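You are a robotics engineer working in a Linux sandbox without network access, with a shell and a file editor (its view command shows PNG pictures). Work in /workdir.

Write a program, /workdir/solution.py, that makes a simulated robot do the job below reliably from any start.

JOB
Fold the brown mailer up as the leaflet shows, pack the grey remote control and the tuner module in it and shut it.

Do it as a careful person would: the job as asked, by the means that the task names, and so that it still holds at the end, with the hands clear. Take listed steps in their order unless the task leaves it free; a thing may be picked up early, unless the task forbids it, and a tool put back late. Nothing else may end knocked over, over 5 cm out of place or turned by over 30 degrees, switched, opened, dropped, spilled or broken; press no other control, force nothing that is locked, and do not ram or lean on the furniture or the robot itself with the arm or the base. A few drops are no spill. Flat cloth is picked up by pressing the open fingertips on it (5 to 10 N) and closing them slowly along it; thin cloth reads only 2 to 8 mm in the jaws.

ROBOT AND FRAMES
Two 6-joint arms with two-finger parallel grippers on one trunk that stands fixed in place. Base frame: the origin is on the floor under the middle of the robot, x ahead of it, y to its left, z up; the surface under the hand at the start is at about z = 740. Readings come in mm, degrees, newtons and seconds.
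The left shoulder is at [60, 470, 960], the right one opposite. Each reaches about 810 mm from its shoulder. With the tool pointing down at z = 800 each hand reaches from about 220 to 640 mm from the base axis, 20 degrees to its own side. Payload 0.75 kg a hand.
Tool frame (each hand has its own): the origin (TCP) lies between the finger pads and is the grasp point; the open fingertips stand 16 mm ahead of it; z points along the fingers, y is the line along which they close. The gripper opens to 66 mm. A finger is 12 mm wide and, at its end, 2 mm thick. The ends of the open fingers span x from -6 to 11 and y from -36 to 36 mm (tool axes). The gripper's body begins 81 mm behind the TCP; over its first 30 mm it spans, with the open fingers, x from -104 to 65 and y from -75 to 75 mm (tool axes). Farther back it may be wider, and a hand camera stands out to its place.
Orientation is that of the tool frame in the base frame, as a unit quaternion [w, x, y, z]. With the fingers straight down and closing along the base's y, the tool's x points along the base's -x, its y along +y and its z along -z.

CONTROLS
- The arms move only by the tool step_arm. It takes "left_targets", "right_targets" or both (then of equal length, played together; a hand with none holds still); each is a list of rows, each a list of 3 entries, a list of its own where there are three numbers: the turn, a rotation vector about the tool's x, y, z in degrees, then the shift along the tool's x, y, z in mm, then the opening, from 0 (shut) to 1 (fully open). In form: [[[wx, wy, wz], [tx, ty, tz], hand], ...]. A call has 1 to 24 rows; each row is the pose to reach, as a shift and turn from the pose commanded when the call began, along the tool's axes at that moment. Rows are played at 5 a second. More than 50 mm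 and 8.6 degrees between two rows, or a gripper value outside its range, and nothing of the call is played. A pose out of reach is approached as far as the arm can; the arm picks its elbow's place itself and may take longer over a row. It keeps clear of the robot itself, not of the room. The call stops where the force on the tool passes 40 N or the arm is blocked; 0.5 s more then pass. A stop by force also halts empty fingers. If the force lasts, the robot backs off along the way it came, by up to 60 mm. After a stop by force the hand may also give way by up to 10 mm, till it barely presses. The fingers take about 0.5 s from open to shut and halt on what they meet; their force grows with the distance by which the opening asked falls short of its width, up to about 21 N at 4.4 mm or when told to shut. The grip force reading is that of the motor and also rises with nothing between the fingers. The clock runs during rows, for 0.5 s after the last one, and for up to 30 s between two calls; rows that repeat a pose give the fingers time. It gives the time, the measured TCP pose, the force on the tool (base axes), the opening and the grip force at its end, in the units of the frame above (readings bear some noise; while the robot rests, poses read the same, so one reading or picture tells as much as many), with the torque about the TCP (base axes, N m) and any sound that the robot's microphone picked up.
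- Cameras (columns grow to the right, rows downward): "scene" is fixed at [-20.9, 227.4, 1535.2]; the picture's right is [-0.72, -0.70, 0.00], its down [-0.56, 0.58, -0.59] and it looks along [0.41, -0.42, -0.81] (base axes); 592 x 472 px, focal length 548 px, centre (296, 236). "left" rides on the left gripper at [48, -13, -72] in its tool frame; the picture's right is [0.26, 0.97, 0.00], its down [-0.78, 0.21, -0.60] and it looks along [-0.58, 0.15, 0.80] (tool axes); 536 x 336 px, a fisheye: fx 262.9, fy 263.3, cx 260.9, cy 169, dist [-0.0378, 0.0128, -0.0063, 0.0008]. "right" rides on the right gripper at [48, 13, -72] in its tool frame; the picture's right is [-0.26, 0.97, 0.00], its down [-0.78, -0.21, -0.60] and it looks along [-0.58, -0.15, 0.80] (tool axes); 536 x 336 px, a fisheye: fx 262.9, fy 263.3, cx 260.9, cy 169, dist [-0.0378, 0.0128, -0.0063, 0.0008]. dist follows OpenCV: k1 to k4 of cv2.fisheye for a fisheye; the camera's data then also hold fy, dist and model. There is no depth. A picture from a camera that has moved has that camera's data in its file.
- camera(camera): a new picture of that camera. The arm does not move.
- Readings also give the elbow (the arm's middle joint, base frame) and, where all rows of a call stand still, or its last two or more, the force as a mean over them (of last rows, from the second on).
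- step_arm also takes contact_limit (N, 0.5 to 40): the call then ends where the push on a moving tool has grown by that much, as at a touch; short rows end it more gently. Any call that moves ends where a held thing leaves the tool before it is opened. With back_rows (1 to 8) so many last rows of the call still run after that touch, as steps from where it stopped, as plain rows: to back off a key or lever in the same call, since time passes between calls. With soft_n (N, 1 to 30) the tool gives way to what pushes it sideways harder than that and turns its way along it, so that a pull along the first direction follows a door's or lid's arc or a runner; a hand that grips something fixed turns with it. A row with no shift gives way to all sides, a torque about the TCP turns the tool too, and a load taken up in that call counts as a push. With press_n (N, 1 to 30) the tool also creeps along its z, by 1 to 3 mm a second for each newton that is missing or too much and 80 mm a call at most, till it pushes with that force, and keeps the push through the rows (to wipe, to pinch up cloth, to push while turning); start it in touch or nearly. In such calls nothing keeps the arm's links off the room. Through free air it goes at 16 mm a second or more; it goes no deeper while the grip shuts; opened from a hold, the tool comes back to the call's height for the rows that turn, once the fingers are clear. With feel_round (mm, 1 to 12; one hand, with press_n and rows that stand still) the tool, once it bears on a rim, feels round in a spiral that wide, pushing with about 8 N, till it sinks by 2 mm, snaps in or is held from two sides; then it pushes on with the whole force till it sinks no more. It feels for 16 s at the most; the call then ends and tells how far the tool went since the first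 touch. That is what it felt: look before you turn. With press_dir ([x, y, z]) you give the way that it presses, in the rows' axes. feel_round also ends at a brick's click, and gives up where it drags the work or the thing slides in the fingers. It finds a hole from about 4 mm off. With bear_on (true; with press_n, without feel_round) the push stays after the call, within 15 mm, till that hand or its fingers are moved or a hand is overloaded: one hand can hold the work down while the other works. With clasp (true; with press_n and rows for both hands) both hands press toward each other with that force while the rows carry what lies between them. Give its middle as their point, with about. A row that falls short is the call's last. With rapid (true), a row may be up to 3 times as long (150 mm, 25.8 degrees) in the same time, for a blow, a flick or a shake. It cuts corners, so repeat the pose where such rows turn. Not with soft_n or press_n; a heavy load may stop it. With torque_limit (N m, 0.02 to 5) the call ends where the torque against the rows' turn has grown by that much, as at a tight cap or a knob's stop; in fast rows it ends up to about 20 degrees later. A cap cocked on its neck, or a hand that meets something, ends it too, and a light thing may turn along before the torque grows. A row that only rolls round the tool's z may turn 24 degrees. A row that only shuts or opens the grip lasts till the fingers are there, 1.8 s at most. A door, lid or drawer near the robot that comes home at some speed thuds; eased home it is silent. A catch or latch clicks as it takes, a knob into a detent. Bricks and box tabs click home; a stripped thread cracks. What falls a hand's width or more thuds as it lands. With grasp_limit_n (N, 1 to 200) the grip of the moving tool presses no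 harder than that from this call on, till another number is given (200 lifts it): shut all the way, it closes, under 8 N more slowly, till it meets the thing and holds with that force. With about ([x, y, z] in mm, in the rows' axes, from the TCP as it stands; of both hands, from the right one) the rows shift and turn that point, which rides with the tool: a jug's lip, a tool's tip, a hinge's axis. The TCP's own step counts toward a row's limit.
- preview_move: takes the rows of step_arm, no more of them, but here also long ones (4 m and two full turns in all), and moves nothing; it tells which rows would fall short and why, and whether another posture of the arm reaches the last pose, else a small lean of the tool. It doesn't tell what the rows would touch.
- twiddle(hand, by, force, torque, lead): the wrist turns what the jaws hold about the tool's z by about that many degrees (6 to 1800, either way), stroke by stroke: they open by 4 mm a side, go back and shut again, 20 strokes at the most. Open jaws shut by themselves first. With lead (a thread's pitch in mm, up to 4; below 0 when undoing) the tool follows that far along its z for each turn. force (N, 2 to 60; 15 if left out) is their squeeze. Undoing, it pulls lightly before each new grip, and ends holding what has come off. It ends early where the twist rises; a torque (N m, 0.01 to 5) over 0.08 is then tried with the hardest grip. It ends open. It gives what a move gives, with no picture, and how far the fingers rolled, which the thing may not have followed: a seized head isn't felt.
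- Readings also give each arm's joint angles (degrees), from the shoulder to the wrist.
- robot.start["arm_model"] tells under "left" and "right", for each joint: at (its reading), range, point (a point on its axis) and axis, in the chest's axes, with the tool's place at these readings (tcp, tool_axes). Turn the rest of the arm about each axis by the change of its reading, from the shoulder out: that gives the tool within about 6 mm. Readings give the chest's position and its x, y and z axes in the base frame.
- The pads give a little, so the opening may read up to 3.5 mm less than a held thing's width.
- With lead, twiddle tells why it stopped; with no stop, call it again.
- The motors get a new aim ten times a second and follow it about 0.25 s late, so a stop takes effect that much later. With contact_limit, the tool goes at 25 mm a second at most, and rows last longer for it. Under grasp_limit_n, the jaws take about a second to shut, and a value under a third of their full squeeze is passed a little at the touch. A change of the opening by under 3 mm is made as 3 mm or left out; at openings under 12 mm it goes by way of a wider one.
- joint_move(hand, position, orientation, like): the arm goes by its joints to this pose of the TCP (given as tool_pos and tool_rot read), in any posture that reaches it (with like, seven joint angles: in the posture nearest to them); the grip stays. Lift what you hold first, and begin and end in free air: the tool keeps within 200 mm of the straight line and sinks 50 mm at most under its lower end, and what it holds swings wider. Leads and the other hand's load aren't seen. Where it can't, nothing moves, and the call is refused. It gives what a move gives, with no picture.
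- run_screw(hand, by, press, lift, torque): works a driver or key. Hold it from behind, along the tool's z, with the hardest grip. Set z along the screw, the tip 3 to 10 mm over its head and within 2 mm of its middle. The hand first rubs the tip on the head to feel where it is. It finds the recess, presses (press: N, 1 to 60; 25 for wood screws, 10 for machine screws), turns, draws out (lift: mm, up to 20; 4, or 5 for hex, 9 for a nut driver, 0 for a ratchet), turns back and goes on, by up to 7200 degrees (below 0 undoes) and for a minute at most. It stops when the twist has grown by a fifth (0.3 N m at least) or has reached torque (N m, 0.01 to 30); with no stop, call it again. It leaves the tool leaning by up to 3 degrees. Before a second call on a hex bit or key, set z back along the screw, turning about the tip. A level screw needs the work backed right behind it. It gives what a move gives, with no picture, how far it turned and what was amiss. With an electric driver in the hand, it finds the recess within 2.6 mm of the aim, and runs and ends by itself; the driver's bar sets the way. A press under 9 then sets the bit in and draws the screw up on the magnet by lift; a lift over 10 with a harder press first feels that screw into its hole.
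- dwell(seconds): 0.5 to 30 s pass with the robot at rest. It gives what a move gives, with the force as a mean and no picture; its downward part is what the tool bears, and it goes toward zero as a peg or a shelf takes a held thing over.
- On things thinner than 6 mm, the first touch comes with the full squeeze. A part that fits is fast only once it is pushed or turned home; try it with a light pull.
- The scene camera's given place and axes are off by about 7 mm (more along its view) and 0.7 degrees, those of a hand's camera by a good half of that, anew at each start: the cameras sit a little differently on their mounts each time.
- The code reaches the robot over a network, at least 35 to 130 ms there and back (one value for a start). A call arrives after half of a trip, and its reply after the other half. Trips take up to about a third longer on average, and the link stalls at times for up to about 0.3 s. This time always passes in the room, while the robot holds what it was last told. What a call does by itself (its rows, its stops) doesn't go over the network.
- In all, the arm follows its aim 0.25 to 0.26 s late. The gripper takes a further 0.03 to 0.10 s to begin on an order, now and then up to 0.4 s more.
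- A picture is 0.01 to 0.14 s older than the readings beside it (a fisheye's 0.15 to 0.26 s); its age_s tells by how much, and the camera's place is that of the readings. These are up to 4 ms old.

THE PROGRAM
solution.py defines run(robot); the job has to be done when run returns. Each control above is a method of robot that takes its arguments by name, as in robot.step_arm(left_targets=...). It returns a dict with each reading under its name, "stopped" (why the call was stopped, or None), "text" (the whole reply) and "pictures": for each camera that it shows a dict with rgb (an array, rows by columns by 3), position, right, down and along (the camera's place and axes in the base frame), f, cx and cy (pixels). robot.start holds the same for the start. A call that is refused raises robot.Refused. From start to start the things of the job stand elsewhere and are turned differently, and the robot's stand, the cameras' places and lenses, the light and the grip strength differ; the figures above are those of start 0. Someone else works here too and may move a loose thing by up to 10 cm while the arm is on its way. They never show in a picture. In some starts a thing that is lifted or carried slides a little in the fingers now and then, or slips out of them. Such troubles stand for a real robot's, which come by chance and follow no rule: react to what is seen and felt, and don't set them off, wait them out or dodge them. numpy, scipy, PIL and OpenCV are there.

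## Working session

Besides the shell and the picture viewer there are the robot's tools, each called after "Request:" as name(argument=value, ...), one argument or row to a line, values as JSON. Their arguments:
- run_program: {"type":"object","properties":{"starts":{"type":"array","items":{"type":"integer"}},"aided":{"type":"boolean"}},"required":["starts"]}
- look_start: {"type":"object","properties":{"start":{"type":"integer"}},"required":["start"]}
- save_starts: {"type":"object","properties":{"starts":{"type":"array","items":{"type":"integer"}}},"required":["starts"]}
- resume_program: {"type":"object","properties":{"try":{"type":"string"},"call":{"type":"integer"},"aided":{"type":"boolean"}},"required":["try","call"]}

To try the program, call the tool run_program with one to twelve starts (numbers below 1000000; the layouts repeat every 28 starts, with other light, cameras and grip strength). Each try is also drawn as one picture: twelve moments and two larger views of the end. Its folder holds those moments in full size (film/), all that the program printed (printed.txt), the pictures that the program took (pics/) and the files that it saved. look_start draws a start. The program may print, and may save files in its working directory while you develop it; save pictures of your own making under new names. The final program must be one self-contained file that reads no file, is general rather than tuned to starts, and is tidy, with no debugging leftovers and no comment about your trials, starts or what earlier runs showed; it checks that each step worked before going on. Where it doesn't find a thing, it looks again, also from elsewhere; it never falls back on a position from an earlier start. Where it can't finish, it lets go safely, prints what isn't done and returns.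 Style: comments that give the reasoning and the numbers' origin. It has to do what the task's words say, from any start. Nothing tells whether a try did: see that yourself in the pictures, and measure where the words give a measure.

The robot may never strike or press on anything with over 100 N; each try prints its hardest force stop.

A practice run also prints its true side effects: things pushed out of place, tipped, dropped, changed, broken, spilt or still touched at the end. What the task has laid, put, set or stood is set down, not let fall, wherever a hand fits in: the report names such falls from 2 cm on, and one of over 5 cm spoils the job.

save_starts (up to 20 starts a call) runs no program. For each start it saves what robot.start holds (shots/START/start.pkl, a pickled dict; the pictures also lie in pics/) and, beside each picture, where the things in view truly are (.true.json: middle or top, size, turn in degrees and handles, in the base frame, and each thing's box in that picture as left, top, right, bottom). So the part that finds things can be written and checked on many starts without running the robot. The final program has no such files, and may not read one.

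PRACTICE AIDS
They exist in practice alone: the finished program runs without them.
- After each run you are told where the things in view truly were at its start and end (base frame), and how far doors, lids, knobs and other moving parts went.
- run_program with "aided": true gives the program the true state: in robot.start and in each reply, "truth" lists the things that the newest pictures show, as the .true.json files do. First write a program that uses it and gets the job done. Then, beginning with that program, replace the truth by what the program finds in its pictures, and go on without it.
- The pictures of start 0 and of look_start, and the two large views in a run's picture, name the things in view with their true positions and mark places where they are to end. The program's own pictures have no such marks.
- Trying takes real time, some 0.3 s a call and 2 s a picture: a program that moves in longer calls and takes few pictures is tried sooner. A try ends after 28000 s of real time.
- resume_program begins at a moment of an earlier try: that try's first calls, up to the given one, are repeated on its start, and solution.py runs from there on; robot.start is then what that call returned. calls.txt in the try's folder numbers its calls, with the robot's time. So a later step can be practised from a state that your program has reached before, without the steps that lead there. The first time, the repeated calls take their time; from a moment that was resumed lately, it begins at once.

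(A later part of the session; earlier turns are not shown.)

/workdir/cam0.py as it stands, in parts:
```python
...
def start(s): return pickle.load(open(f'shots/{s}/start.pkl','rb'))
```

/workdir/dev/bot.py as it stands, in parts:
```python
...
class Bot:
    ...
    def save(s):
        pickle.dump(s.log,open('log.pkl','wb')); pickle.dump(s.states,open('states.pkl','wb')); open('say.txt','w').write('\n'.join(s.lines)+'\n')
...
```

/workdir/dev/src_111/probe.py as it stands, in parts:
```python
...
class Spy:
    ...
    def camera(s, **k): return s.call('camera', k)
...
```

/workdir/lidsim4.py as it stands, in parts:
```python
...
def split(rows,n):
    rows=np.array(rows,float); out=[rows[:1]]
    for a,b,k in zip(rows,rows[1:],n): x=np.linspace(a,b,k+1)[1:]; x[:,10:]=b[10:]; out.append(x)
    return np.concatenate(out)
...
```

```bash
cd /workdir && cat sv.py | head -60; cat src/probe.py; python3 - <<'E'
from PIL import Image, ImageDraw
import glob
fs=sorted(f for f in glob.glob('runs/112_start102/pics/*.png') if int(f.split('/')[-1][:3])>=383)
print(len(fs))
W,H=536,336
for k in range(0,len(fs),9):
    im=Image.new('RGB',(W*3,H*3))
    for i,f in enumerate(fs[k:k+9]):
        p=Image.open(f).convert('RGB'); d=ImageDraw.Draw(p); d.text((5,5),f.split('/')[-1],fill=(255,255,0))
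        im.paste(p,((i%3)*W,(i//3)*H))
    im.save(f'v/s{k//9}.png')
E
```

```text
"""sv.py run[_start] calls... : sheet of logged views with overlays (yellow: estimate, red: truth)"""
import sys,glob,pickle,os
exec(''.join(open(f).read() for f in sorted(glob.glob('/workdir/src/[a-c]_*.py'))))
from tools import mosaic
np.set_printoptions(precision=1,suppress=True,linewidth=200)
def rd(r): 
    n,_,s=str(r).partition('_'); return sorted(glob.glob(f'/workdir/runs/{int(n):03d}_start{s or "*"}'))[0]
def load(r): return pickle.load(open(rd(r)+'/log.pkl','rb'))
def view(e):
    v=View(e['picture'],e['camera']); m=e['seen'].astype(np.float32)*v.seen; v.seen=m
    for k in('mat','card','grey','card_only','ground','green'): setattr(v,k,getattr(v,k)*m)
    return v
def draw(im,v,faces,col,k):
    for f in faces:
        if (apply(inv(v.camera),f)[:,2]>3).all(): cv2.polylines(im,[(((v.project(f)+.5)*k-.5)*16).astype(np.int32)],True,col,1,cv2.LINE_AA,4)
def image(e,mode='o',k=1):
    v=view(e); im=np.clip(e['picture']['rgb'][...,::-1].astype(float)**.8*3.2,0,255).astype(np.uint8)
    if 'c' in mode: im=(np.dstack([v.grey,v.mat+v.grey*.6,v.card])*255).clip(0,255).astype(np.uint8)
    im=cv2.resize(im,None,fx=k,fy=k,interpolation=cv2.INTER_CUBIC if k>1 else cv2.INTER_AREA)
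    if 't' in mode and e['tB'] is not None: draw(im,v,mailer_faces(e['tB'],e['tang'])[1::2],(0,0,255),k)
    if 'o' in mode and e['B'] is not None: draw(im,v,mailer_faces(e.get('fitB',e['B']),e.get('fit',e['angles']))[1::2],(0,255,255),k)
    cv2.putText(im,f"{e['n']}{e['cam'][0]}",(3,14),0,.5,(0,255,255),1); return im
if __name__=='__main__':
    ims=[]; mode=os.environ.get('M','o'); k=float(os.environ.get('K',1))
    for a in sys.argv[1:]:
        r,_,c=a.partition(':'); L=load(r); ims+=[image(e,mode,k) for e in L if not c or str(e['n']) in c.split(',')]
    mosaic(ims,'/workdir/v/a.png',int(os.environ.get('C',3)),1)


# ============================ development probe (not part of the final program)
import pickle, copy, inspect, traceback, time, os, sys
np.set_printoptions(precision=1, suppress=True, linewidth=250)
TN = {n: 'brown mailer ' + {'front': 'front wall', 'back': 'back wall', 'lid': 'lid', 'tuck': 'tuck flap'}.get(
    n, n.replace('outer', 'outer wall').replace('top', 'wall top').replace('inner', 'inner wall').replace('wing', 'lid wing')) for n in list(PANELS)[1:]}
def short(n): return ''.join(w[0] for w in n.split()[:-1]) + n.split()[-1][:3] if ' ' in n else n
class Spy:
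    def __init__(s, robot):
        s.robot, s.start, s.Refused = robot, robot.start, robot.Refused
        s.moves = []; s.n = 0; s.ang = {}; s.B = None; s.things = {}; s.lines = []; s.log = []; s.states = {}; s.shown = {}; s.last = robot.start; s.t0 = time.time(); s.note(robot.start)
    def note(s, r):
        T = r.get('truth')
        if T:
            T = {t['name']: t for t in (T['things'] if isinstance(T, dict) else T)}; s.things.update(T)
            s.ang.update({n: T[k]['now'] for n, k in TN.items() if k in T}); m = T.get('brown mailer')
            if m: s.B = on_table(*m['centre'][:2], m['yaw'] + 90)
        return r
    def call(s, f, k):
        r = s.note(getattr(s.robot, f)(**k)); s.n += 1
        if f != 'camera': s.last = r
        if r.get('stopped'): s.say('STOP', r['stopped'][:80])
        if r.get('heard'): s.say('HEARD', r['heard'])
        for key in r:
            if 'out of reach' in key: s.say('REACH', key[:6], str(r[key])[:150])
        return r
    def step_arm(s, **k): return s.call('step_arm', k)
    def joint_move(s, **k): s.say('. sync', k['hand']); return s.call('joint_move', k)
    def camera(s, **k): return s.call('camera', k)
    def dwell(s, **k): return s.call('dwell', k)
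    def say(s, *a): s.lines.append(f'#{s.n} ' + ' '.join(str(np.round(x, 1)) if isinstance(x, (np.ndarray, float)) else str(x) for x in a))
    def changes(s):
        now = {k: round(v) for k, v in s.ang.items()}; out = ' '.join(f'{short(k)}={v}' for k, v in now.items() if abs(v - s.shown.get(k, 0)) > 1)
        s.shown.update({k: v for k, v in now.items() if abs(v - s.shown.get(k, 0)) > 1})
        if s.B is not None:
            b = vec(*s.B[:2, 3], yaw_of(s.B)).round().astype(int)
            if abs(b - s.shown.get('B', 0)).max() > 1: s.shown['B'] = b; out += f' B{b}'
        return out
def caller():
    skip = ('caller', 'play', 'trace', 'go', 'travel', 'grip', 'press', 'rise', 'park', 'carry', 'step', 'pin_command', 'look', 'survey', 'measure', 'play2', 'wrapped', '<genexpr>', '<listcomp>')
    f = inspect.currentframe()
    while f.f_code.co_name in skip: f = f.f_back
    return f'{f.f_code.co_name}:{f.f_lineno - f.f_code.co_firstlineno}'
def wrap(cls, name):
    def deco(g):
        f = cls[name] if isinstance(cls, dict) else getattr(cls, name)
        def wrapped(*a, **k): return g(f, *a, **k)
        cls.__setitem__(name, wrapped) if isinstance(cls, dict) else setattr(cls, name, wrapped)
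    return deco
@wrap(Rig, 'play')
def play(f, b, paths, *a, **k):
    s = b.robot
    if hasattr(type(s.robot), 'check'): s.robot.check(b, b.orders_for(paths), caller())
    try: return f(b, paths, *a, **k)
    finally:
        for arm in paths:
            q = arm.solve(arm.reading); o = arm.order
            if q is not None: s.moves.append((s.n, arm.name, caller(), o.joints, o.lead, arm.solve(o.command), q, o.row.force))
        for arm in list(paths)[:2 if any(f.function == 'tuck_in' for f in inspect.stack(0)) else 1]:
          if b.B is not None: s.say('.', caller(), arm.name[0], b.tip(arm), 'e', (b.tip(arm) - arm.mirror @ apply(inv(b.B) @ arm.row.pose, TIP)).round().astype(int), 'F', (arm.mirror @ b.B[:3, :3].T @ s.last[arm.name + '_ft_force']).round().astype(int), 'w', arm.width, 'o', int(norm(s.last[b.other(arm).name + '_ft_force'])), s.changes())
@wrap(Rig, 'look')
def look(f, b, arm=None):
    s = b.robot; v = f(b, arm); v.arm = arm
    s.log.append(dict(n=s.n, cam=arm.name if arm else 'scene', by=caller(), picture=v.picture, camera=v.camera, seen=v.seen > 0, B=b.B, angles=dict(b.angles), tB=s.B, tang=dict(s.ang), things={k: t for k, t in s.things.items() if 'mailer' not in k}, goods=dict(b.goods)))
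    return v
def off(s, B): return None if s.B is None else vec(*(inv(s.B) @ B)[:2, 3], yaw_of(inv(s.B) @ B))
FITS = []
@wrap(Fit, '__init__')
def fit_init(f, self, *a): f(self, *a); FITS.append(self)
def fit_says(): x = FITS[-1]; return f'n{x.count} s{x.share:.2f} e{x.error:.2f}'
@wrap(Bench, 'measure')
def measure(f, b, view, B):
    scans = list(b.doubts); ok = f(b, view, B); s = b.robot; s.log[-1].update(fitB=b.B, fit=dict(b.angles), ok=ok, scans=scans)
    s.say('SURVEY', caller(), view.arm.name[0], ok, fit_says(), 'B', vec(*b.B[:2, 3], yaw_of(b.B)).round(), 'off', off(s, b.B), ' '.join(f'{short(k)}={v:.0f}/{s.ang.get(k, -99):.0f}' for k, v in b.angles.items() if (abs(v - s.ang.get(k, v)) > 5 or k in (scans or ()))))
    return ok
@wrap(Bench, 'fit_errors')
def fit_errors(f, b): m = f(b); b.robot.say('. cal', b.sightings[-1].arm.name[0], fit_says(), 'misfit', m, 'off', off(b.robot, b.B)); return m
@wrap(globals(), 'fit_block')
def _fit_block(f, view, T, size):
    R, fit = f(view, T, size); s = SPY[0]; t = s.things.get('tuner module' if size[0] == 40 else 'grey remote control')
    s.say('BLOCK', caller(), fit_says(), vec(*R[:2, 3], yaw_of(R)).round(), 'off', t and vec(*(R[:2, 3] - t['centre'][:2]), (yaw_of(R) - t['yaw'] + 90) % 180 - 90)); return R, fit
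@wrap(globals(), 'find_block')
def _find_block(f, view, size, *a):
    sc, T = f(view, size, *a); SPY[0].say('. find', size[1], f'{sc:.2f}', vec(*T[:2, 3], yaw_of(T)).round()); return sc, T
@wrap(globals(), 'map_table')
def _map_table(f, b, v): f(b, v); b.robot.say('MAP room', b.room, 'edge', b.left_edge)
@wrap(globals(), 'free_spot')
def _free_spot(f, b, *a): r = f(b, *a); b.robot.say('SPOT', a[0], vec(*r)); return r
SPY = []
def freeze(b):
    return dict(known={a.name: a.command_known for a in b.arms}, B=b.B, angles=dict(b.angles), goods=dict(b.goods), places=list(b.places), sightings=[(x.arm.name, *x[1:]) for x in b.sightings], more={k: copy.deepcopy(v) for k, v in vars(b).items() if k not in ('robot', 'movers', 'arms', 'left', 'right', 'sightings', 'B', 'angles', 'goods', 'places')},
                arms=[(a.errors, tuple(a.order.row), tuple(a.order[1:])) for a in b.arms], spy=(b.robot.n, dict(b.robot.ang), b.robot.B, dict(b.robot.things)), last={k: v for k, v in b.robot.last.items() if k != 'pictures'})
def thaw(b, st):
    b.B, b.angles, b.goods, b.places = st['B'], dict(st['angles']), dict(st['goods']), list(st['places']); vars(b).update(st['more'])
    b.sightings = [Sighting(getattr(b, x[0]), *x[1:]) for x in st['sightings']]
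    for a, (e, row, rest) in zip(b.arms, st['arms']): a.errors = e; a.command_known = st.get('known', {}).get(a.name, True); a.order = Order(Row(*row), *rest)
    s = b.robot; s.n, s.ang, s.B, s.things = st['spy']
@wrap(globals(), 'retreat')
def _retreat(f, b):
    e = sys.exc_info()[1]; b.robot.say('TROUBLE', [f'{x.name}:{x.lineno}' for x in traceback.extract_tb(e.__traceback__) if x.name != 'wrapped'][1:], repr(e)[:130]); print(b.robot.lines[-1][-150:])
    if STRICT: raise KeyError('strict')
    f(b)
STRICT = False
def run(robot):
    s = Spy(robot); SPY[:] = [s]; b = Bench(s); names = [f.__name__ for f, _ in STEPS]; first = 0
    try:
        if RESUME:
            thaw(b, pickle.load(open(f'/workdir/runs/{RESUME[0]}/states.pkl', 'rb'))[RESUME[1]]); first = names.index(RESUME[1]) + 1
        if hasattr(type(robot), 'prepare'): first = robot.prepare(b, names, first)
        for f, _ in STEPS[first:]:
            why = attempt(b, f)
            if why: s.say('GAVE UP', f.__name__, why); print(s.lines[-1]); return
            s.states[f.__name__] = freeze(b); s.say('MARK', f.__name__, 't', s.last.get('t'), f'real {time.time() - s.t0:.0f}', s.changes())
            if f.__name__ == UNTIL: break
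        print('ok')
    except Exception as e:
        s.say('FAIL', [f'{x.name}:{x.lineno}' for x in traceback.extract_tb(e.__traceback__) if x.name != 'wrapped'][1:], repr(e)); print(s.lines[-1][-150:])
    finally:
        open('say.txt', 'w').write('\n'.join(s.lines) + '\n'); pickle.dump(s.moves, open('moves.pkl', 'wb')); pickle.dump(s.log, open('log.pkl', 'wb')); pickle.dump(s.states, open('states.pkl', 'wb'))
26
```

View /workdir/v/s0.png

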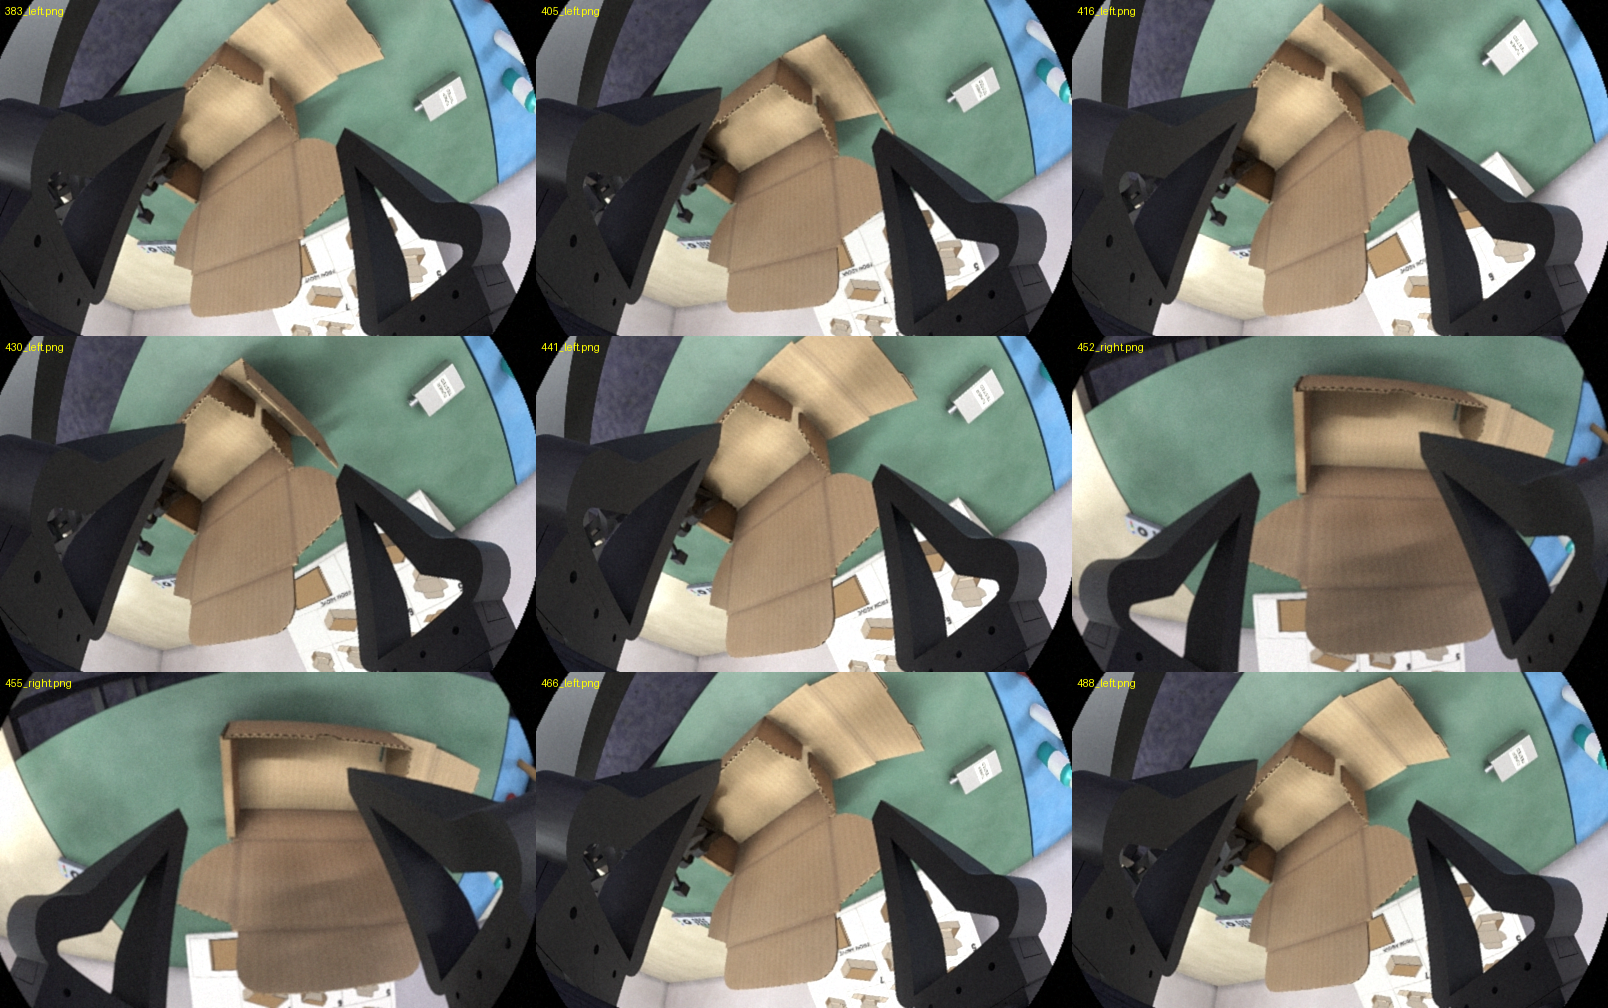

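```bash
cd /workdir && cat > dev/peek.py <<'E'
def run(robot):
    print(robot.start['text'][:1500])
    seen = {}
    for cam in ('scene', 'left', 'right'):
        r = robot.camera(camera=cam)
        T = r.get('truth')
        for t in (T['things'] if isinstance(T, dict) else T):
            seen[t['name']] = t
    for n, t in seen.items():
        if 'mailer' in n and ('left' in n or n == 'brown mailer' or 'front wall' in n or 'back wall' in n):
            print(n, t.get('now'), t.get('centre'), t.get('yaw'))
E
cp dev/peek.py solution.py
```

```text
(no output)
```

Request:
resume_program(
  try="112_start102",
  call=348,
  aided=true,
)

```text
start 102: the program ran to its end; ended at 747 s after 3 calls; force stops 2, the hardest at 40 N; side effects: mailer is still touched; mailer front is still touched; mailer right side is still touched; mailer right inner is still touched; mailer left inner is still touched; picture: runs/113_start102/film.png
truly, at the start (base frame, mm): brown mailer middle [395.0, -142.0, 741.0], turned -91.0 degrees; grey remote control middle [502.0, -474.0, 749.0], turned -30.0 degrees; brown mailer inside top [399.0, -142.0, 743.0], turned -91.0 degrees; tuner module middle [518.0, 158.0, 748.0], turned 179.0 degrees; brown mailer right inner wall middle [393.0, -333.0, 741.0], turned to 0.0 degrees (shut 90.0, open 0.0); brown mailer right wall top middle [393.0, -300.0, 741.0], turned to 0.0 degrees (shut 90.0, open 0.0); brown mailer right outer wall middle [394.0, -266.0, 741.0], turned to -0.0 degrees (shut 90.0, open 0.0); brown mailer right front ear middle [308.0, -256.0, 741.0], turned to -0.0 degrees (shut 90.0, open 0.0); brown mailer left front ear middle [311.0, -26.0, 741.0], turned to -0.0 degrees (shut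 90.0, open 0.0); brown mailer right back ear middle [479.0, -258.0, 741.0], turned to 0.0 degrees (shut 90.0, open 0.0); brown mailer left wall top middle [398.0, 16.0, 741.0], turned to 0.0 degrees (shut 90.0, open 0.0); brown mailer left outer wall middle [397.0, -18.0, 741.0], turned to -0.0 degrees (shut 90.0, open 0.0); brown mailer left inner wall middle [398.0, 49.0, 741.0], turned to 0.0 degrees (shut 90.0, open 0.0); brown mailer front wall middle [309.0, -141.0, 741.0], turned to 0.0 degrees (shut 90.0, open 0.0); brown mailer right lid wing middle [567.0, -249.0, 741.0], turned to 0.0 degrees (shut 90.0, open 0.0); brown mailer left back ear middle [483.0, -28.0, 741.0], turned to 0.0 degrees (shut 90.0, open 0.0)
truly, at the end (base frame, mm): brown mailer middle [396.0, -71.0, 741.0], turned -101.0 degrees; grey remote control middle [502.0, -474.0, 749.0], turned -30.0 degrees; brown mailer inside top [400.0, -71.0, 743.0], turned -101.0 degrees; tuner module middle [547.0, 189.0, 748.0], turned 179.0 degrees; brown mailer right outer wall middle [378.0, -163.0, 772.0], turned to 89.6 degrees (shut 90.0, open 0.0); brown mailer right inner wall middle [379.0, -156.0, 772.0], turned to 87.9 degrees (shut 90.0, open 0.0); brown mailer right back ear middle [411.0, -166.0, 772.0], turned to 89.5 degrees (shut 90.0, open 0.0); brown mailer right wall top middle [379.0, -159.0, 802.0], turned to 92.6 degrees (shut 90.0, open 0.0); brown mailer left front ear middle [382.0, 25.0, 771.0], turned to 87.1 degrees (shut 90.0, open 0.0); brown mailer left inner wall middle [416.0, 34.0, 825.0], turned to 12.9 degrees (shut 90.0, open 0.0); brown mailer left wall top middle [420.0, 51.0, 797.0], turned to 52.6 degrees (shut 90.0, open 0.0); brown mailer left outer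 wall middle [417.0, 37.0, 768.0], turned to 58.1 degrees (shut 90.0, open 0.0); brown mailer front wall middle [340.0, -60.0, 772.0], turned to 89.7 degrees (shut 90.0, open 0.0); brown mailer left back ear middle [446.0, 13.0, 772.0], turned to 85.4 degrees (shut 90.0, open 0.0); brown mailer back wall middle [453.0, -82.0, 772.0], turned to 87.0 degrees (shut 90.0, open 0.0); brown mailer right lid wing middle [438.0, -185.0, 858.0], turned to 0.0 degrees (shut 90.0, open 0.0)
truly, parts that move: brown mailer right inner wall turns from 90 (shut) to 0 (open) degrees: 0 at the start, -0.1 to 110 on the way, 87.9 at the end; brown mailer right wall top turns from 90 (shut) to 0 (open) degrees: 0 at the start, 0 to 94.9 on the way, 92.6 at the end; brown mailer right outer wall turns from 90 (shut) to 0 (open) degrees: -0 at the start, -0 to 90.4 on the way, 89.6 at the end; brown mailer right front ear turns from 90 (shut) to 0 (open) degrees: -0 at the start, -0 to 161.2 on the way, 89.5 at the end; brown mailer left front ear turns from 90 (shut) to 0 (open) degrees: -0 at the start, -0 to 159.7 on the way, 87.1 at the end; brown mailer right back ear turns from 90 (shut) to 0 (open) degrees: 0 at the start, 0 to 159.4 on the way, 89.5 at the end; brown mailer left wall top turns from 90 (shut) to 0 (open) degrees: 0 at the start, 0 to 92.4 on the way, 52.6 at the end; brown mailer left outer wall turns from 90 (shut) to 0 (open) degrees: -0 at the start, -1.9 to 75.2 on the way, 58.1 at the end
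t: 746.2
left_tool_pos: [354.9, 17.7, 819.6]
left_tool_rot: [0.117, 0.047, 0.992, 0.003]
left_ft_force: [2.8, -5.0, 4.8]
left_torque: [0.11, 0.08, 0.04]
left_grip_width: 29.8
left_grasp_force: 0.1
left_joint angles: [61.1, 41.9, 0.0, 73.6, -13.6, 58.4, 62.2]
left_elbow: [178.0, 256.0, 1143.0]
right_tool_pos: [391.9, -157.4, 759.9]
right_tool_rot: [-0.003, 0.936, -0.063, 0.346]
right_ft_force: [0.2, -1.2, 0.4]
right_torque: [0.04, 0.09, -0.02]
right_grip_width: 8.9
right_grasp_force: 32.7
right_joint angles: [57.7, 35.8, 0.0, 113.1, -77.8, 35.5, -46.7]
right_elbow: [179.0, -281.0, 1169.0]
left joints allow a turn about the tool's z of: [230.0, -110.0]
chest position: [0.1, -0.0, 960.1]
chest axes: [[1.0, 0.0, 0.0001], [0.0, 1.0, -0.0001], [-0.0001, 0.0001, 1.0]]
stops so far: 2, the hardest at 40 N
stopped in row 13 (left hand): the force on the tool passed its limit at 40 N (the readings are from after the stop); the commanded pose is now the measured one
brown mailer None [396.0, -71.0, 741.0] -101.0
brown mailer left front ear 87.1 [382.0, 25.0, 771.0] None
brown mailer left inner wall 12.9 [416.0, 34.0, 825.0] None
brown mailer left wall top 52.6 [420.0, 51.0, 797.0] None
brown mailer left outer wall 58.1 [417.0, 37.0, 768.0] None
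brown mailer front wall 89.7 [340.0, -60.0, 772.0] None
brown mailer left back ear 85.4 [446.0, 13.0, 772.0] None
brown mailer back wall 87.0 [453.0, -82.0, 772.0] None
```

Request:
resume_program(
  try="112_start102",
  call=334,
  aided=true,
)

```text
start 102: the program ran to its end; ended at 702 s after 3 calls; force stops 1, the hardest at 40 N; side effects: mailer is still touched; mailer right side is still touched; mailer right inner is still touched; picture: runs/114_start102/film.png
truly, at the start (base frame, mm): brown mailer middle [395.0, -142.0, 741.0], turned -91.0 degrees; grey remote control middle [502.0, -474.0, 749.0], turned -30.0 degrees; brown mailer inside top [399.0, -142.0, 743.0], turned -91.0 degrees; tuner module middle [518.0, 158.0, 748.0], turned 179.0 degrees; brown mailer right inner wall middle [393.0, -333.0, 741.0], turned to 0.0 degrees (shut 90.0, open 0.0); brown mailer right wall top middle [393.0, -300.0, 741.0], turned to 0.0 degrees (shut 90.0, open 0.0); brown mailer right outer wall middle [394.0, -266.0, 741.0], turned to -0.0 degrees (shut 90.0, open 0.0); brown mailer right front ear middle [308.0, -256.0, 741.0], turned to -0.0 degrees (shut 90.0, open 0.0); brown mailer left front ear middle [311.0, -26.0, 741.0], turned to -0.0 degrees (shut 90.0, open 0.0); brown mailer right back ear middle [479.0, -258.0, 741.0], turned to 0.0 degrees (shut 90.0, open 0.0); brown mailer left wall top middle [398.0, 16.0, 741.0], turned to 0.0 degrees (shut 90.0, open 0.0); brown mailer left outer wall middle [397.0, -18.0, 741.0], turned to -0.0 degrees (shut 90.0, open 0.0); brown mailer left inner wall middle [398.0, 49.0, 741.0], turned to 0.0 degrees (shut 90.0, open 0.0); brown mailer front wall middle [309.0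, -141.0, 741.0], turned to 0.0 degrees (shut 90.0, open 0.0); brown mailer right lid wing middle [567.0, -249.0, 741.0], turned to 0.0 degrees (shut 90.0, open 0.0); brown mailer left back ear middle [483.0, -28.0, 741.0], turned to 0.0 degrees (shut 90.0, open 0.0)
truly, at the end (base frame, mm): brown mailer middle [373.0, -62.0, 742.0], turned -92.0 degrees; grey remote control middle [502.0, -474.0, 749.0], turned -30.0 degrees; brown mailer inside top [377.0, -62.0, 743.0], turned -92.0 degrees; tuner module middle [547.0, 189.0, 748.0], turned 179.0 degrees; brown mailer right inner wall middle [370.0, -149.0, 772.0], turned to 87.9 degrees (shut 90.0, open 0.0); brown mailer right outer wall middle [369.0, -155.0, 772.0], turned to 89.6 degrees (shut 90.0, open 0.0); brown mailer right back ear middle [403.0, -153.0, 772.0], turned to 89.5 degrees (shut 90.0, open 0.0); brown mailer right wall top middle [370.0, -152.0, 802.0], turned to 92.6 degrees (shut 90.0, open 0.0); brown mailer back wall middle [431.0, -64.0, 772.0], turned to 86.9 degrees (shut 90.0, open 0.0); brown mailer front wall middle [316.0, -60.0, 772.0], turned to 90.0 degrees (shut 90.0, open 0.0); brown mailer right lid wing middle [432.0, -168.0, 858.0], turned to 0.0 degrees (shut 90.0, open 0.0); brown mailer lid middle [436.0, -64.0, 857.0], turned to -0.4 degrees (shut 90.0, open 0.0); brown mailer left lid wing middle [439.0, 40.0, 858.0], turned to 0.2 degrees (shut 90.0, open 0.0); brown mailer left front ear middle [344.0, 33.0, 771.0], turned to 82.6 degrees (shut 90.0, open 0.0); brown mailer tuck flap middle [440.0, -64.0, 939.0], turned to 1.2 degrees (shut 90.0, open 0.0); brown mailer left back ear middle [409.0, 31.0, 772.0], turned to 81.3 degrees (shut 90.0, open 0.0)
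truly, parts that move: brown mailer right inner wall turns from 90 (shut) to 0 (open) degrees: 0 at the start, -0.1 to 110 on the way, 87.9 at the end; brown mailer right wall top turns from 90 (shut) to 0 (open) degrees: 0 at the start, 0 to 94.9 on the way, 92.6 at the end; brown mailer right outer wall turns from 90 (shut) to 0 (open) degrees: -0 at the start, -0 to 90.4 on the way, 89.6 at the end; brown mailer right front ear turns from 90 (shut) to 0 (open) degrees: -0 at the start, -0 to 161.2 on the way, 89.5 at the end; brown mailer left front ear turns from 90 (shut) to 0 (open) degrees: -0 at the start, -0 to 159.7 on the way, 82.6 at the end; brown mailer right back ear turns from 90 (shut) to 0 (open) degrees: 0 at the start, 0 to 159.4 on the way, 89.5 at the end; brown mailer left wall top turns from 90 (shut) to 0 (open) degrees: 0 at the start, 0 to 35.8 on the way, 14.8 at the end; brown mailer left outer wall turns from 90 (shut) to 0 (open) degrees: -0 at the start, -0 to 18.3 on the way, 4.4 at the end
taken
brown mailer None [373.0, -62.0, 742.0] -92.0
brown mailer back wall 86.9 [431.0, -64.0, 772.0] None
brown mailer front wall 90.0 [316.0, -60.0, 772.0] None
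brown mailer left lid wing 0.2 [439.0, 40.0, 858.0] None
brown mailer left front ear 82.6 [344.0, 33.0, 771.0] None
brown mailer left back ear 81.3 [409.0, 31.0, 772.0] None
```

Request:
resume_program(
  try="112_start102",
  call=340,
  aided=true,
)

```text
start 102: the program ran to its end; ended at 722 s after 3 calls; force stops 0; side effects: mailer is still touched; mailer right side is still touched; mailer right inner is still touched; mailer left side is still touched; mailer left roll is still touched; mailer left inner is still touched; picture: runs/115_start102/film.png
truly, at the start (base frame, mm): brown mailer middle [395.0, -142.0, 741.0], turned -91.0 degrees; grey remote control middle [502.0, -474.0, 749.0], turned -30.0 degrees; brown mailer inside top [399.0, -142.0, 743.0], turned -91.0 degrees; tuner module middle [518.0, 158.0, 748.0], turned 179.0 degrees; brown mailer right inner wall middle [393.0, -333.0, 741.0], turned to 0.0 degrees (shut 90.0, open 0.0); brown mailer right wall top middle [393.0, -300.0, 741.0], turned to 0.0 degrees (shut 90.0, open 0.0); brown mailer right outer wall middle [394.0, -266.0, 741.0], turned to -0.0 degrees (shut 90.0, open 0.0); brown mailer right front ear middle [308.0, -256.0, 741.0], turned to -0.0 degrees (shut 90.0, open 0.0); brown mailer left front ear middle [311.0, -26.0, 741.0], turned to -0.0 degrees (shut 90.0, open 0.0); brown mailer right back ear middle [479.0, -258.0, 741.0], turned to 0.0 degrees (shut 90.0, open 0.0); brown mailer left wall top middle [398.0, 16.0, 741.0], turned to 0.0 degrees (shut 90.0, open 0.0); brown mailer left outer wall middle [397.0, -18.0, 741.0], turned to -0.0 degrees (shut 90.0, open 0.0); brown mailer left inner wall middle [398.0, 49.0, 741.0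], turned to 0.0 degrees (shut 90.0, open 0.0); brown mailer front wall middle [309.0, -141.0, 741.0], turned to 0.0 degrees (shut 90.0, open 0.0); brown mailer right lid wing middle [567.0, -249.0, 741.0], turned to 0.0 degrees (shut 90.0, open 0.0); brown mailer left back ear middle [483.0, -28.0, 741.0], turned to 0.0 degrees (shut 90.0, open 0.0)
truly, at the end (base frame, mm): brown mailer middle [374.0, -61.0, 741.0], turned -92.0 degrees; grey remote control middle [502.0, -474.0, 749.0], turned -30.0 degrees; brown mailer inside top [378.0, -61.0, 743.0], turned -92.0 degrees; tuner module middle [547.0, 189.0, 748.0], turned 179.0 degrees; brown mailer right outer wall middle [370.0, -154.0, 772.0], turned to 89.6 degrees (shut 90.0, open 0.0); brown mailer right inner wall middle [370.0, -147.0, 772.0], turned to 87.9 degrees (shut 90.0, open 0.0); brown mailer left wall top middle [380.0, 92.0, 753.0], turned to 92.4 degrees (shut 90.0, open 0.0); brown mailer left inner wall middle [380.0, 83.0, 785.0], turned to 7.4 degrees (shut 90.0, open 0.0); brown mailer right wall top middle [370.0, -151.0, 802.0], turned to 92.6 degrees (shut 90.0, open 0.0); brown mailer left outer wall middle [379.0, 63.0, 746.0], turned to 7.6 degrees (shut 90.0, open 0.0); brown mailer left front ear middle [345.0, 34.0, 771.0], turned to 82.7 degrees (shut 90.0, open 0.0); brown mailer left back ear middle [411.0, 32.0, 772.0], turned to 81.4 degrees (shut 90.0, open 0.0); brown mailer back wall middle [432.0, -63.0, 772.0], turned to 87.0 degrees (shut 90.0, open 0.0); brown mailer front wall middle [317.0, -58.0, 772.0], turned to 89.0 degrees (shut 90.0, open 0.0); brown mailer right lid wing middle [432.0, -168.0, 858.0], turned to 0.0 degrees (shut 90.0, open 0.0); brown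 mailer left lid wing middle [441.0, 41.0, 858.0], turned to 0.2 degrees (shut 90.0, open 0.0)
truly, parts that move: brown mailer right inner wall turns from 90 (shut) to 0 (open) degrees: 0 at the start, 0 to 87.9 on the way, 87.9 at the end; brown mailer right wall top turns from 90 (shut) to 0 (open) degrees: 0 at the start, 0 to 92.7 on the way, 92.6 at the end; brown mailer right outer wall turns from 90 (shut) to 0 (open) degrees: -0 at the start, -0 to 90 on the way, 89.6 at the end; brown mailer right front ear turns from 90 (shut) to 0 (open) degrees: -0 at the start, -0 to -0 on the way, -0 at the end; brown mailer left front ear turns from 90 (shut) to 0 (open) degrees: -0 at the start, -0 to 83 on the way, 82.7 at the end; brown mailer right back ear turns from 90 (shut) to 0 (open) degrees: 0 at the start, 0 to 89.6 on the way, 89.5 at the end; brown mailer left wall top turns from 90 (shut) to 0 (open) degrees: 0 at the start, 0 to 92.4 on the way, 92.4 at the end; brown mailer left outer wall turns from 90 (shut) to 0 (open) degrees: -0 at the start, -0 to 33.1 on the way, 7.6 at the end
t: 721.3
left_tool_pos: [345.4, 88.8, 767.9]
left_tool_rot: [0.083, 0.068, 0.985, 0.138]
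left_ft_force: [-5.4, 10.8, 5.6]
left_mean force: [-5.38, 9.89, 5.76]
left_torque: [-0.36, 0.26, -0.03]
left_grip_width: 2.1
left_grasp_force: 32.9
left_joint angles: [60.1, 45.1, 0.0, 80.0, -18.5, 64.3, 61.7]
left_elbow: [187.0, 249.9, 1129.9]
right_tool_pos: [383.3, -147.0, 760.2]
right_tool_rot: [0.0, 0.938, -0.018, 0.345]
right_ft_force: [-1.0, -3.2, 21.7]
right_mean force: [-1.37, -3.05, 22.31]
right_torque: [-0.13, -0.09, -0.04]
right_grip_width: 8.2
right_grasp_force: 32.5
right_joint angles: [59.2, 35.7, 0.0, 113.1, -78.0, 35.2, -50.3]
right_elbow: [174.1, -278.1, 1169.0]
left joints allow a turn about the tool's z of: [230.0, -110.0]
chest position: [-0.1, 0.1, 960.1]
chest axes: [[1.0, 0.0, 0.0004], [0.0, 1.0, -0.0001], [-0.0004, 0.0001, 1.0]]
stops so far: 1, the hardest at 40 N
brown mailer None [374.0, -61.0, 741.0] -92.0
brown mailer left wall top 92.4 [380.0, 92.0, 753.0] None
brown mailer left inner wall 7.4 [380.0, 83.0, 785.0] None
brown mailer left outer wall 7.6 [379.0, 63.0, 746.0] None
brown mailer left front ear 82.7 [345.0, 34.0, 771.0] None
brown mailer left back ear 81.4 [411.0, 32.0, 772.0] None
brown mailer back wall 87.0 [432.0, -63.0, 772.0] None
brown mailer front wall 89.0 [317.0, -58.0, 772.0] None
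brown mailer left lid wing 0.2 [441.0, 41.0, 858.0] None
```

Request:
resume_program(
  try="112_start102",
  call=341,
  aided=true,
)

```text
start 102: the program ran to its end; ended at 727 s after 3 calls; force stops 0; side effects: mailer is still touched; mailer right side is still touched; mailer right inner is still touched; mailer left roll is still touched; mailer left inner is still touched; mailer right roll is still touched; picture: runs/116_start102/film.png
truly, at the start (base frame, mm): brown mailer middle [395.0, -142.0, 741.0], turned -91.0 degrees; grey remote control middle [502.0, -474.0, 749.0], turned -30.0 degrees; brown mailer inside top [399.0, -142.0, 743.0], turned -91.0 degrees; tuner module middle [518.0, 158.0, 748.0], turned 179.0 degrees; brown mailer right inner wall middle [393.0, -333.0, 741.0], turned to 0.0 degrees (shut 90.0, open 0.0); brown mailer right wall top middle [393.0, -300.0, 741.0], turned to 0.0 degrees (shut 90.0, open 0.0); brown mailer right outer wall middle [394.0, -266.0, 741.0], turned to -0.0 degrees (shut 90.0, open 0.0); brown mailer right front ear middle [308.0, -256.0, 741.0], turned to -0.0 degrees (shut 90.0, open 0.0); brown mailer left front ear middle [311.0, -26.0, 741.0], turned to -0.0 degrees (shut 90.0, open 0.0); brown mailer right back ear middle [479.0, -258.0, 741.0], turned to 0.0 degrees (shut 90.0, open 0.0); brown mailer left wall top middle [398.0, 16.0, 741.0], turned to 0.0 degrees (shut 90.0, open 0.0); brown mailer left outer wall middle [397.0, -18.0, 741.0], turned to -0.0 degrees (shut 90.0, open 0.0); brown mailer left inner wall middle [398.0, 49.0, 741.0], turned to 0.0 degrees (shut 90.0, open 0.0); brown mailer front wall middle [309.0, -141.0, 741.0], turned to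 0.0 degrees (shut 90.0, open 0.0); brown mailer right lid wing middle [567.0, -249.0, 741.0], turned to 0.0 degrees (shut 90.0, open 0.0); brown mailer left back ear middle [483.0, -28.0, 741.0], turned to 0.0 degrees (shut 90.0, open 0.0)
truly, at the end (base frame, mm): brown mailer middle [374.0, -61.0, 741.0], turned -93.0 degrees; grey remote control middle [502.0, -474.0, 749.0], turned -30.0 degrees; brown mailer inside top [378.0, -61.0, 743.0], turned -93.0 degrees; tuner module middle [547.0, 189.0, 748.0], turned 179.0 degrees; brown mailer right outer wall middle [370.0, -154.0, 772.0], turned to 89.6 degrees (shut 90.0, open 0.0); brown mailer right inner wall middle [370.0, -147.0, 772.0], turned to 87.9 degrees (shut 90.0, open 0.0); brown mailer right back ear middle [403.0, -152.0, 772.0], turned to 89.5 degrees (shut 90.0, open 0.0); brown mailer left wall top middle [379.0, 48.0, 804.0], turned to 27.8 degrees (shut 90.0, open 0.0); brown mailer left inner wall middle [378.0, 38.0, 836.0], turned to 3.6 degrees (shut 90.0, open 0.0); brown mailer right wall top middle [370.0, -151.0, 802.0], turned to 92.6 degrees (shut 90.0, open 0.0); brown mailer left front ear middle [346.0, 31.0, 771.0], turned to 88.2 degrees (shut 90.0, open 0.0); brown mailer left outer wall middle [378.0, 41.0, 771.0], turned to 75.0 degrees (shut 90.0, open 0.0); brown mailer left back ear middle [411.0, 29.0, 772.0], turned to 87.7 degrees (shut 90.0, open 0.0); brown mailer back wall middle [432.0, -63.0, 772.0], turned to 87.0 degrees (shut 90.0, open 0.0); brown mailer left lid wing middle [441.0, 41.0, 858.0], turned to 0.2 degrees (shut 90.0, open 0.0); brown mailer front wall middle [317.0, -58.0, 772.0], turned to 89.0 degrees (shut 90.0, open 0.0)
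truly, parts that move: brown mailer right inner wall turns from 90 (shut) to 0 (open) degrees: 0 at the start, 0 to 87.9 on the way, 87.9 at the end; brown mailer right wall top turns from 90 (shut) to 0 (open) degrees: 0 at the start, 0 to 92.6 on the way, 92.6 at the end; brown mailer right outer wall turns from 90 (shut) to 0 (open) degrees: -0 at the start, -0 to 89.6 on the way, 89.6 at the end; brown mailer right front ear turns from 90 (shut) to 0 (open) degrees: -0 at the start, -0 to -0 on the way, -0 at the end; brown mailer left front ear turns from 90 (shut) to 0 (open) degrees: -0 at the start, -0 to 88.2 on the way, 88.2 at the end; brown mailer right back ear turns from 90 (shut) to 0 (open) degrees: 0 at the start, 0 to 89.5 on the way, 89.5 at the end; brown mailer left wall top turns from 90 (shut) to 0 (open) degrees: 0 at the start, 0 to 92.4 on the way, 27.8 at the end; brown mailer left outer wall turns from 90 (shut) to 0 (open) degrees: -0 at the start, -0 to 75.2 on the way, 75 at the end
t: 726.7
left_tool_pos: [343.8, 44.2, 819.0]
left_tool_rot: [0.081, 0.068, 0.986, 0.129]
left_ft_force: [5.2, -8.3, 0.8]
left_torque: [0.25, 0.02, -0.03]
left_grip_width: 2.3
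left_grasp_force: 32.8
left_joint angles: [62.4, 46.4, 0.0, 65.9, -16.1, 76.2, 59.5]
left_elbow: [180.0, 241.0, 1124.0]
right_tool_pos: [383.3, -147.1, 760.1]
right_tool_rot: [0.001, 0.938, -0.019, 0.345]
right_ft_force: [-1.2, -3.4, 22.9]
right_torque: [-0.1, 0.04, -0.01]
right_grip_width: 8.2
right_grasp_force: 32.7
right_joint angles: [59.2, 35.7, 0.0, 113.1, -78.0, 35.2, -50.3]
right_elbow: [174.0, -278.0, 1169.0]
left joints allow a turn about the tool's z of: [230.0, -110.0]
chest position: [-0.1, 0.1, 960.1]
chest axes: [[1.0, 0.0, 0.0003], [0.0, 1.0, -0.0001], [-0.0003, 0.0001, 1.0]]
stops so far: 1, the hardest at 40 N
brown mailer None [374.0, -61.0, 741.0] -93.0
brown mailer left wall top 27.8 [379.0, 48.0, 804.0] None
brown mailer left inner wall 3.6 [378.0, 38.0, 836.0] None
brown mailer left front ear 88.2 [346.0, 31.0, 771.0] None
brown mailer left outer wall 75.0 [378.0, 41.0, 771.0] None
brown mailer left back ear 87.7 [411.0, 29.0, 772.0] None
brown mailer back wall 87.0 [432.0, -63.0, 772.0] None
brown mailer left lid wing 0.2 [441.0, 41.0, 858.0] None
brown mailer front wall 89.0 [317.0, -58.0, 772.0] None
```

Request:
resume_program(
  try="112_start102",
  call=346,
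  aided=true,
)

```text
start 102: the program ran to its end; ended at 738 s after 3 calls; force stops 0; side effects: mailer is still touched; mailer right side is still touched; mailer right inner is still touched; mailer left inner is still touched; picture: runs/117_start102/film.png
truly, at the start (base frame, mm): brown mailer middle [395.0, -142.0, 741.0], turned -91.0 degrees; grey remote control middle [502.0, -474.0, 749.0], turned -30.0 degrees; brown mailer inside top [399.0, -142.0, 743.0], turned -91.0 degrees; tuner module middle [518.0, 158.0, 748.0], turned 179.0 degrees; brown mailer right inner wall middle [393.0, -333.0, 741.0], turned to 0.0 degrees (shut 90.0, open 0.0); brown mailer right wall top middle [393.0, -300.0, 741.0], turned to 0.0 degrees (shut 90.0, open 0.0); brown mailer right outer wall middle [394.0, -266.0, 741.0], turned to -0.0 degrees (shut 90.0, open 0.0); brown mailer right front ear middle [308.0, -256.0, 741.0], turned to -0.0 degrees (shut 90.0, open 0.0); brown mailer left front ear middle [311.0, -26.0, 741.0], turned to -0.0 degrees (shut 90.0, open 0.0); brown mailer right back ear middle [479.0, -258.0, 741.0], turned to 0.0 degrees (shut 90.0, open 0.0); brown mailer left wall top middle [398.0, 16.0, 741.0], turned to 0.0 degrees (shut 90.0, open 0.0); brown mailer left outer wall middle [397.0, -18.0, 741.0], turned to -0.0 degrees (shut 90.0, open 0.0); brown mailer left inner wall middle [398.0, 49.0, 741.0], turned to 0.0 degrees (shut 90.0, open 0.0); brown mailer front wall middle [309.0, -141.0, 741.0], turned to 0.0 degrees (shut 90.0, open 0.0); brown mailer right lid wing middle [567.0, -249.0, 741.0], turned to 0.0 degrees (shut 90.0, open 0.0); brown mailer left back ear middle [483.0, -28.0, 741.0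], turned to 0.0 degrees (shut 90.0, open 0.0)
truly, at the end (base frame, mm): brown mailer middle [385.0, -59.0, 742.0], turned -99.0 degrees; grey remote control middle [502.0, -474.0, 749.0], turned -30.0 degrees; brown mailer inside top [389.0, -60.0, 744.0], turned -99.0 degrees; tuner module middle [547.0, 189.0, 748.0], turned 179.0 degrees; brown mailer right outer wall middle [370.0, -152.0, 772.0], turned to 89.6 degrees (shut 90.0, open 0.0); brown mailer right inner wall middle [371.0, -146.0, 772.0], turned to 88.0 degrees (shut 90.0, open 0.0); brown mailer right back ear middle [403.0, -154.0, 772.0], turned to 89.5 degrees (shut 90.0, open 0.0); brown mailer right wall top middle [370.0, -149.0, 802.0], turned to 92.5 degrees (shut 90.0, open 0.0); brown mailer left inner wall middle [415.0, 126.0, 757.0], turned to 7.4 degrees (shut 90.0, open 0.0); brown mailer left wall top middle [410.0, 96.0, 743.0], turned to 20.3 degrees (shut 90.0, open 0.0); brown mailer left front ear middle [368.0, 37.0, 773.0], turned to 82.7 degrees (shut 90.0, open 0.0); brown mailer left outer wall middle [405.0, 63.0, 742.0], turned to -1.9 degrees (shut 90.0, open 0.0); brown mailer back wall middle [442.0, -69.0, 773.0], turned to 87.0 degrees (shut 90.0, open 0.0); brown mailer front wall middle [328.0, -51.0, 772.0], turned to 89.0 degrees (shut 90.0, open 0.0); brown mailer right lid wing middle [430.0, -174.0, 858.0], turned to 0.0 degrees (shut 90.0, open 0.0); brown mailer left back ear middle [433.0, 27.0, 773.0], turned to 81.5 degrees (shut 90.0, open 0.0)
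truly, parts that move: brown mailer right inner wall turns from 90 (shut) to 0 (open) degrees: 0 at the start, 0 to 88.1 on the way, 88 at the end; brown mailer right wall top turns from 90 (shut) to 0 (open) degrees: 0 at the start, 0 to 92.6 on the way, 92.5 at the end; brown mailer right outer wall turns from 90 (shut) to 0 (open) degrees: -0 at the start, -0 to 89.6 on the way, 89.6 at the end; brown mailer right front ear turns from 90 (shut) to 0 (open) degrees: -0 at the start, -0 to -0 on the way, -0 at the end; brown mailer left front ear turns from 90 (shut) to 0 (open) degrees: -0 at the start, -0 to 88.2 on the way, 82.7 at the end; brown mailer right back ear turns from 90 (shut) to 0 (open) degrees: 0 at the start, 0 to 89.5 on the way, 89.5 at the end; brown mailer left wall top turns from 90 (shut) to 0 (open) degrees: 0 at the start, 0 to 92.4 on the way, 20.3 at the end; brown mailer left outer wall turns from 90 (shut) to 0 (open) degrees: -0 at the start, -1.9 to 75.2 on the way, -1.9 at the end
t: 737.5
left_tool_pos: [353.4, 117.1, 780.1]
left_tool_rot: [0.098, 0.014, 0.906, -0.413]
left_ft_force: [-6.3, 6.8, 7.5]
left_torque: [0.37, 0.04, 0.1]
left_grip_width: 40.1
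left_grasp_force: 0.1
left_joint angles: [38.0, 32.1, 0.0, 124.2, 120.2, 34.5, -77.4]
left_elbow: [225.0, 341.0, 1183.0]
right_tool_pos: [384.0, -146.8, 759.9]
right_tool_rot: [-0.009, 0.938, -0.041, 0.344]
right_ft_force: [0.2, -0.4, 21.8]
right_torque: [-0.02, -0.05, -0.56]
right_grip_width: 8.9
right_grasp_force: 32.7
right_joint angles: [59.1, 35.7, 0.0, 113.0, -78.1, 35.0, -47.6]
right_elbow: [175.0, -278.0, 1169.0]
left joints allow a turn about the tool's z of: [90.0, -250.0]
chest position: [-0.1, 0.2, 960.1]
chest axes: [[1.0, 0.0, 0.0004], [0.0, 1.0, -0.0002], [-0.0004, 0.0002, 1.0]]
stops so far: 1, the hardest at 40 N
brown mailer None [385.0, -59.0, 742.0] -99.0
brown mailer left inner wall 7.4 [415.0, 126.0, 757.0] None
brown mailer left wall top 20.2 [410.0, 96.0, 743.0] None
brown mailer left outer wall -1.9 [405.0, 63.0, 742.0] None
brown mailer left front ear 82.7 [368.0, 37.0, 773.0] None
brown mailer back wall 87.0 [442.0, -69.0, 773.0] None
brown mailer front wall 89.0 [328.0, -51.0, 772.0] None
brown mailer left back ear 81.5 [433.0, 27.0, 773.0] None
```

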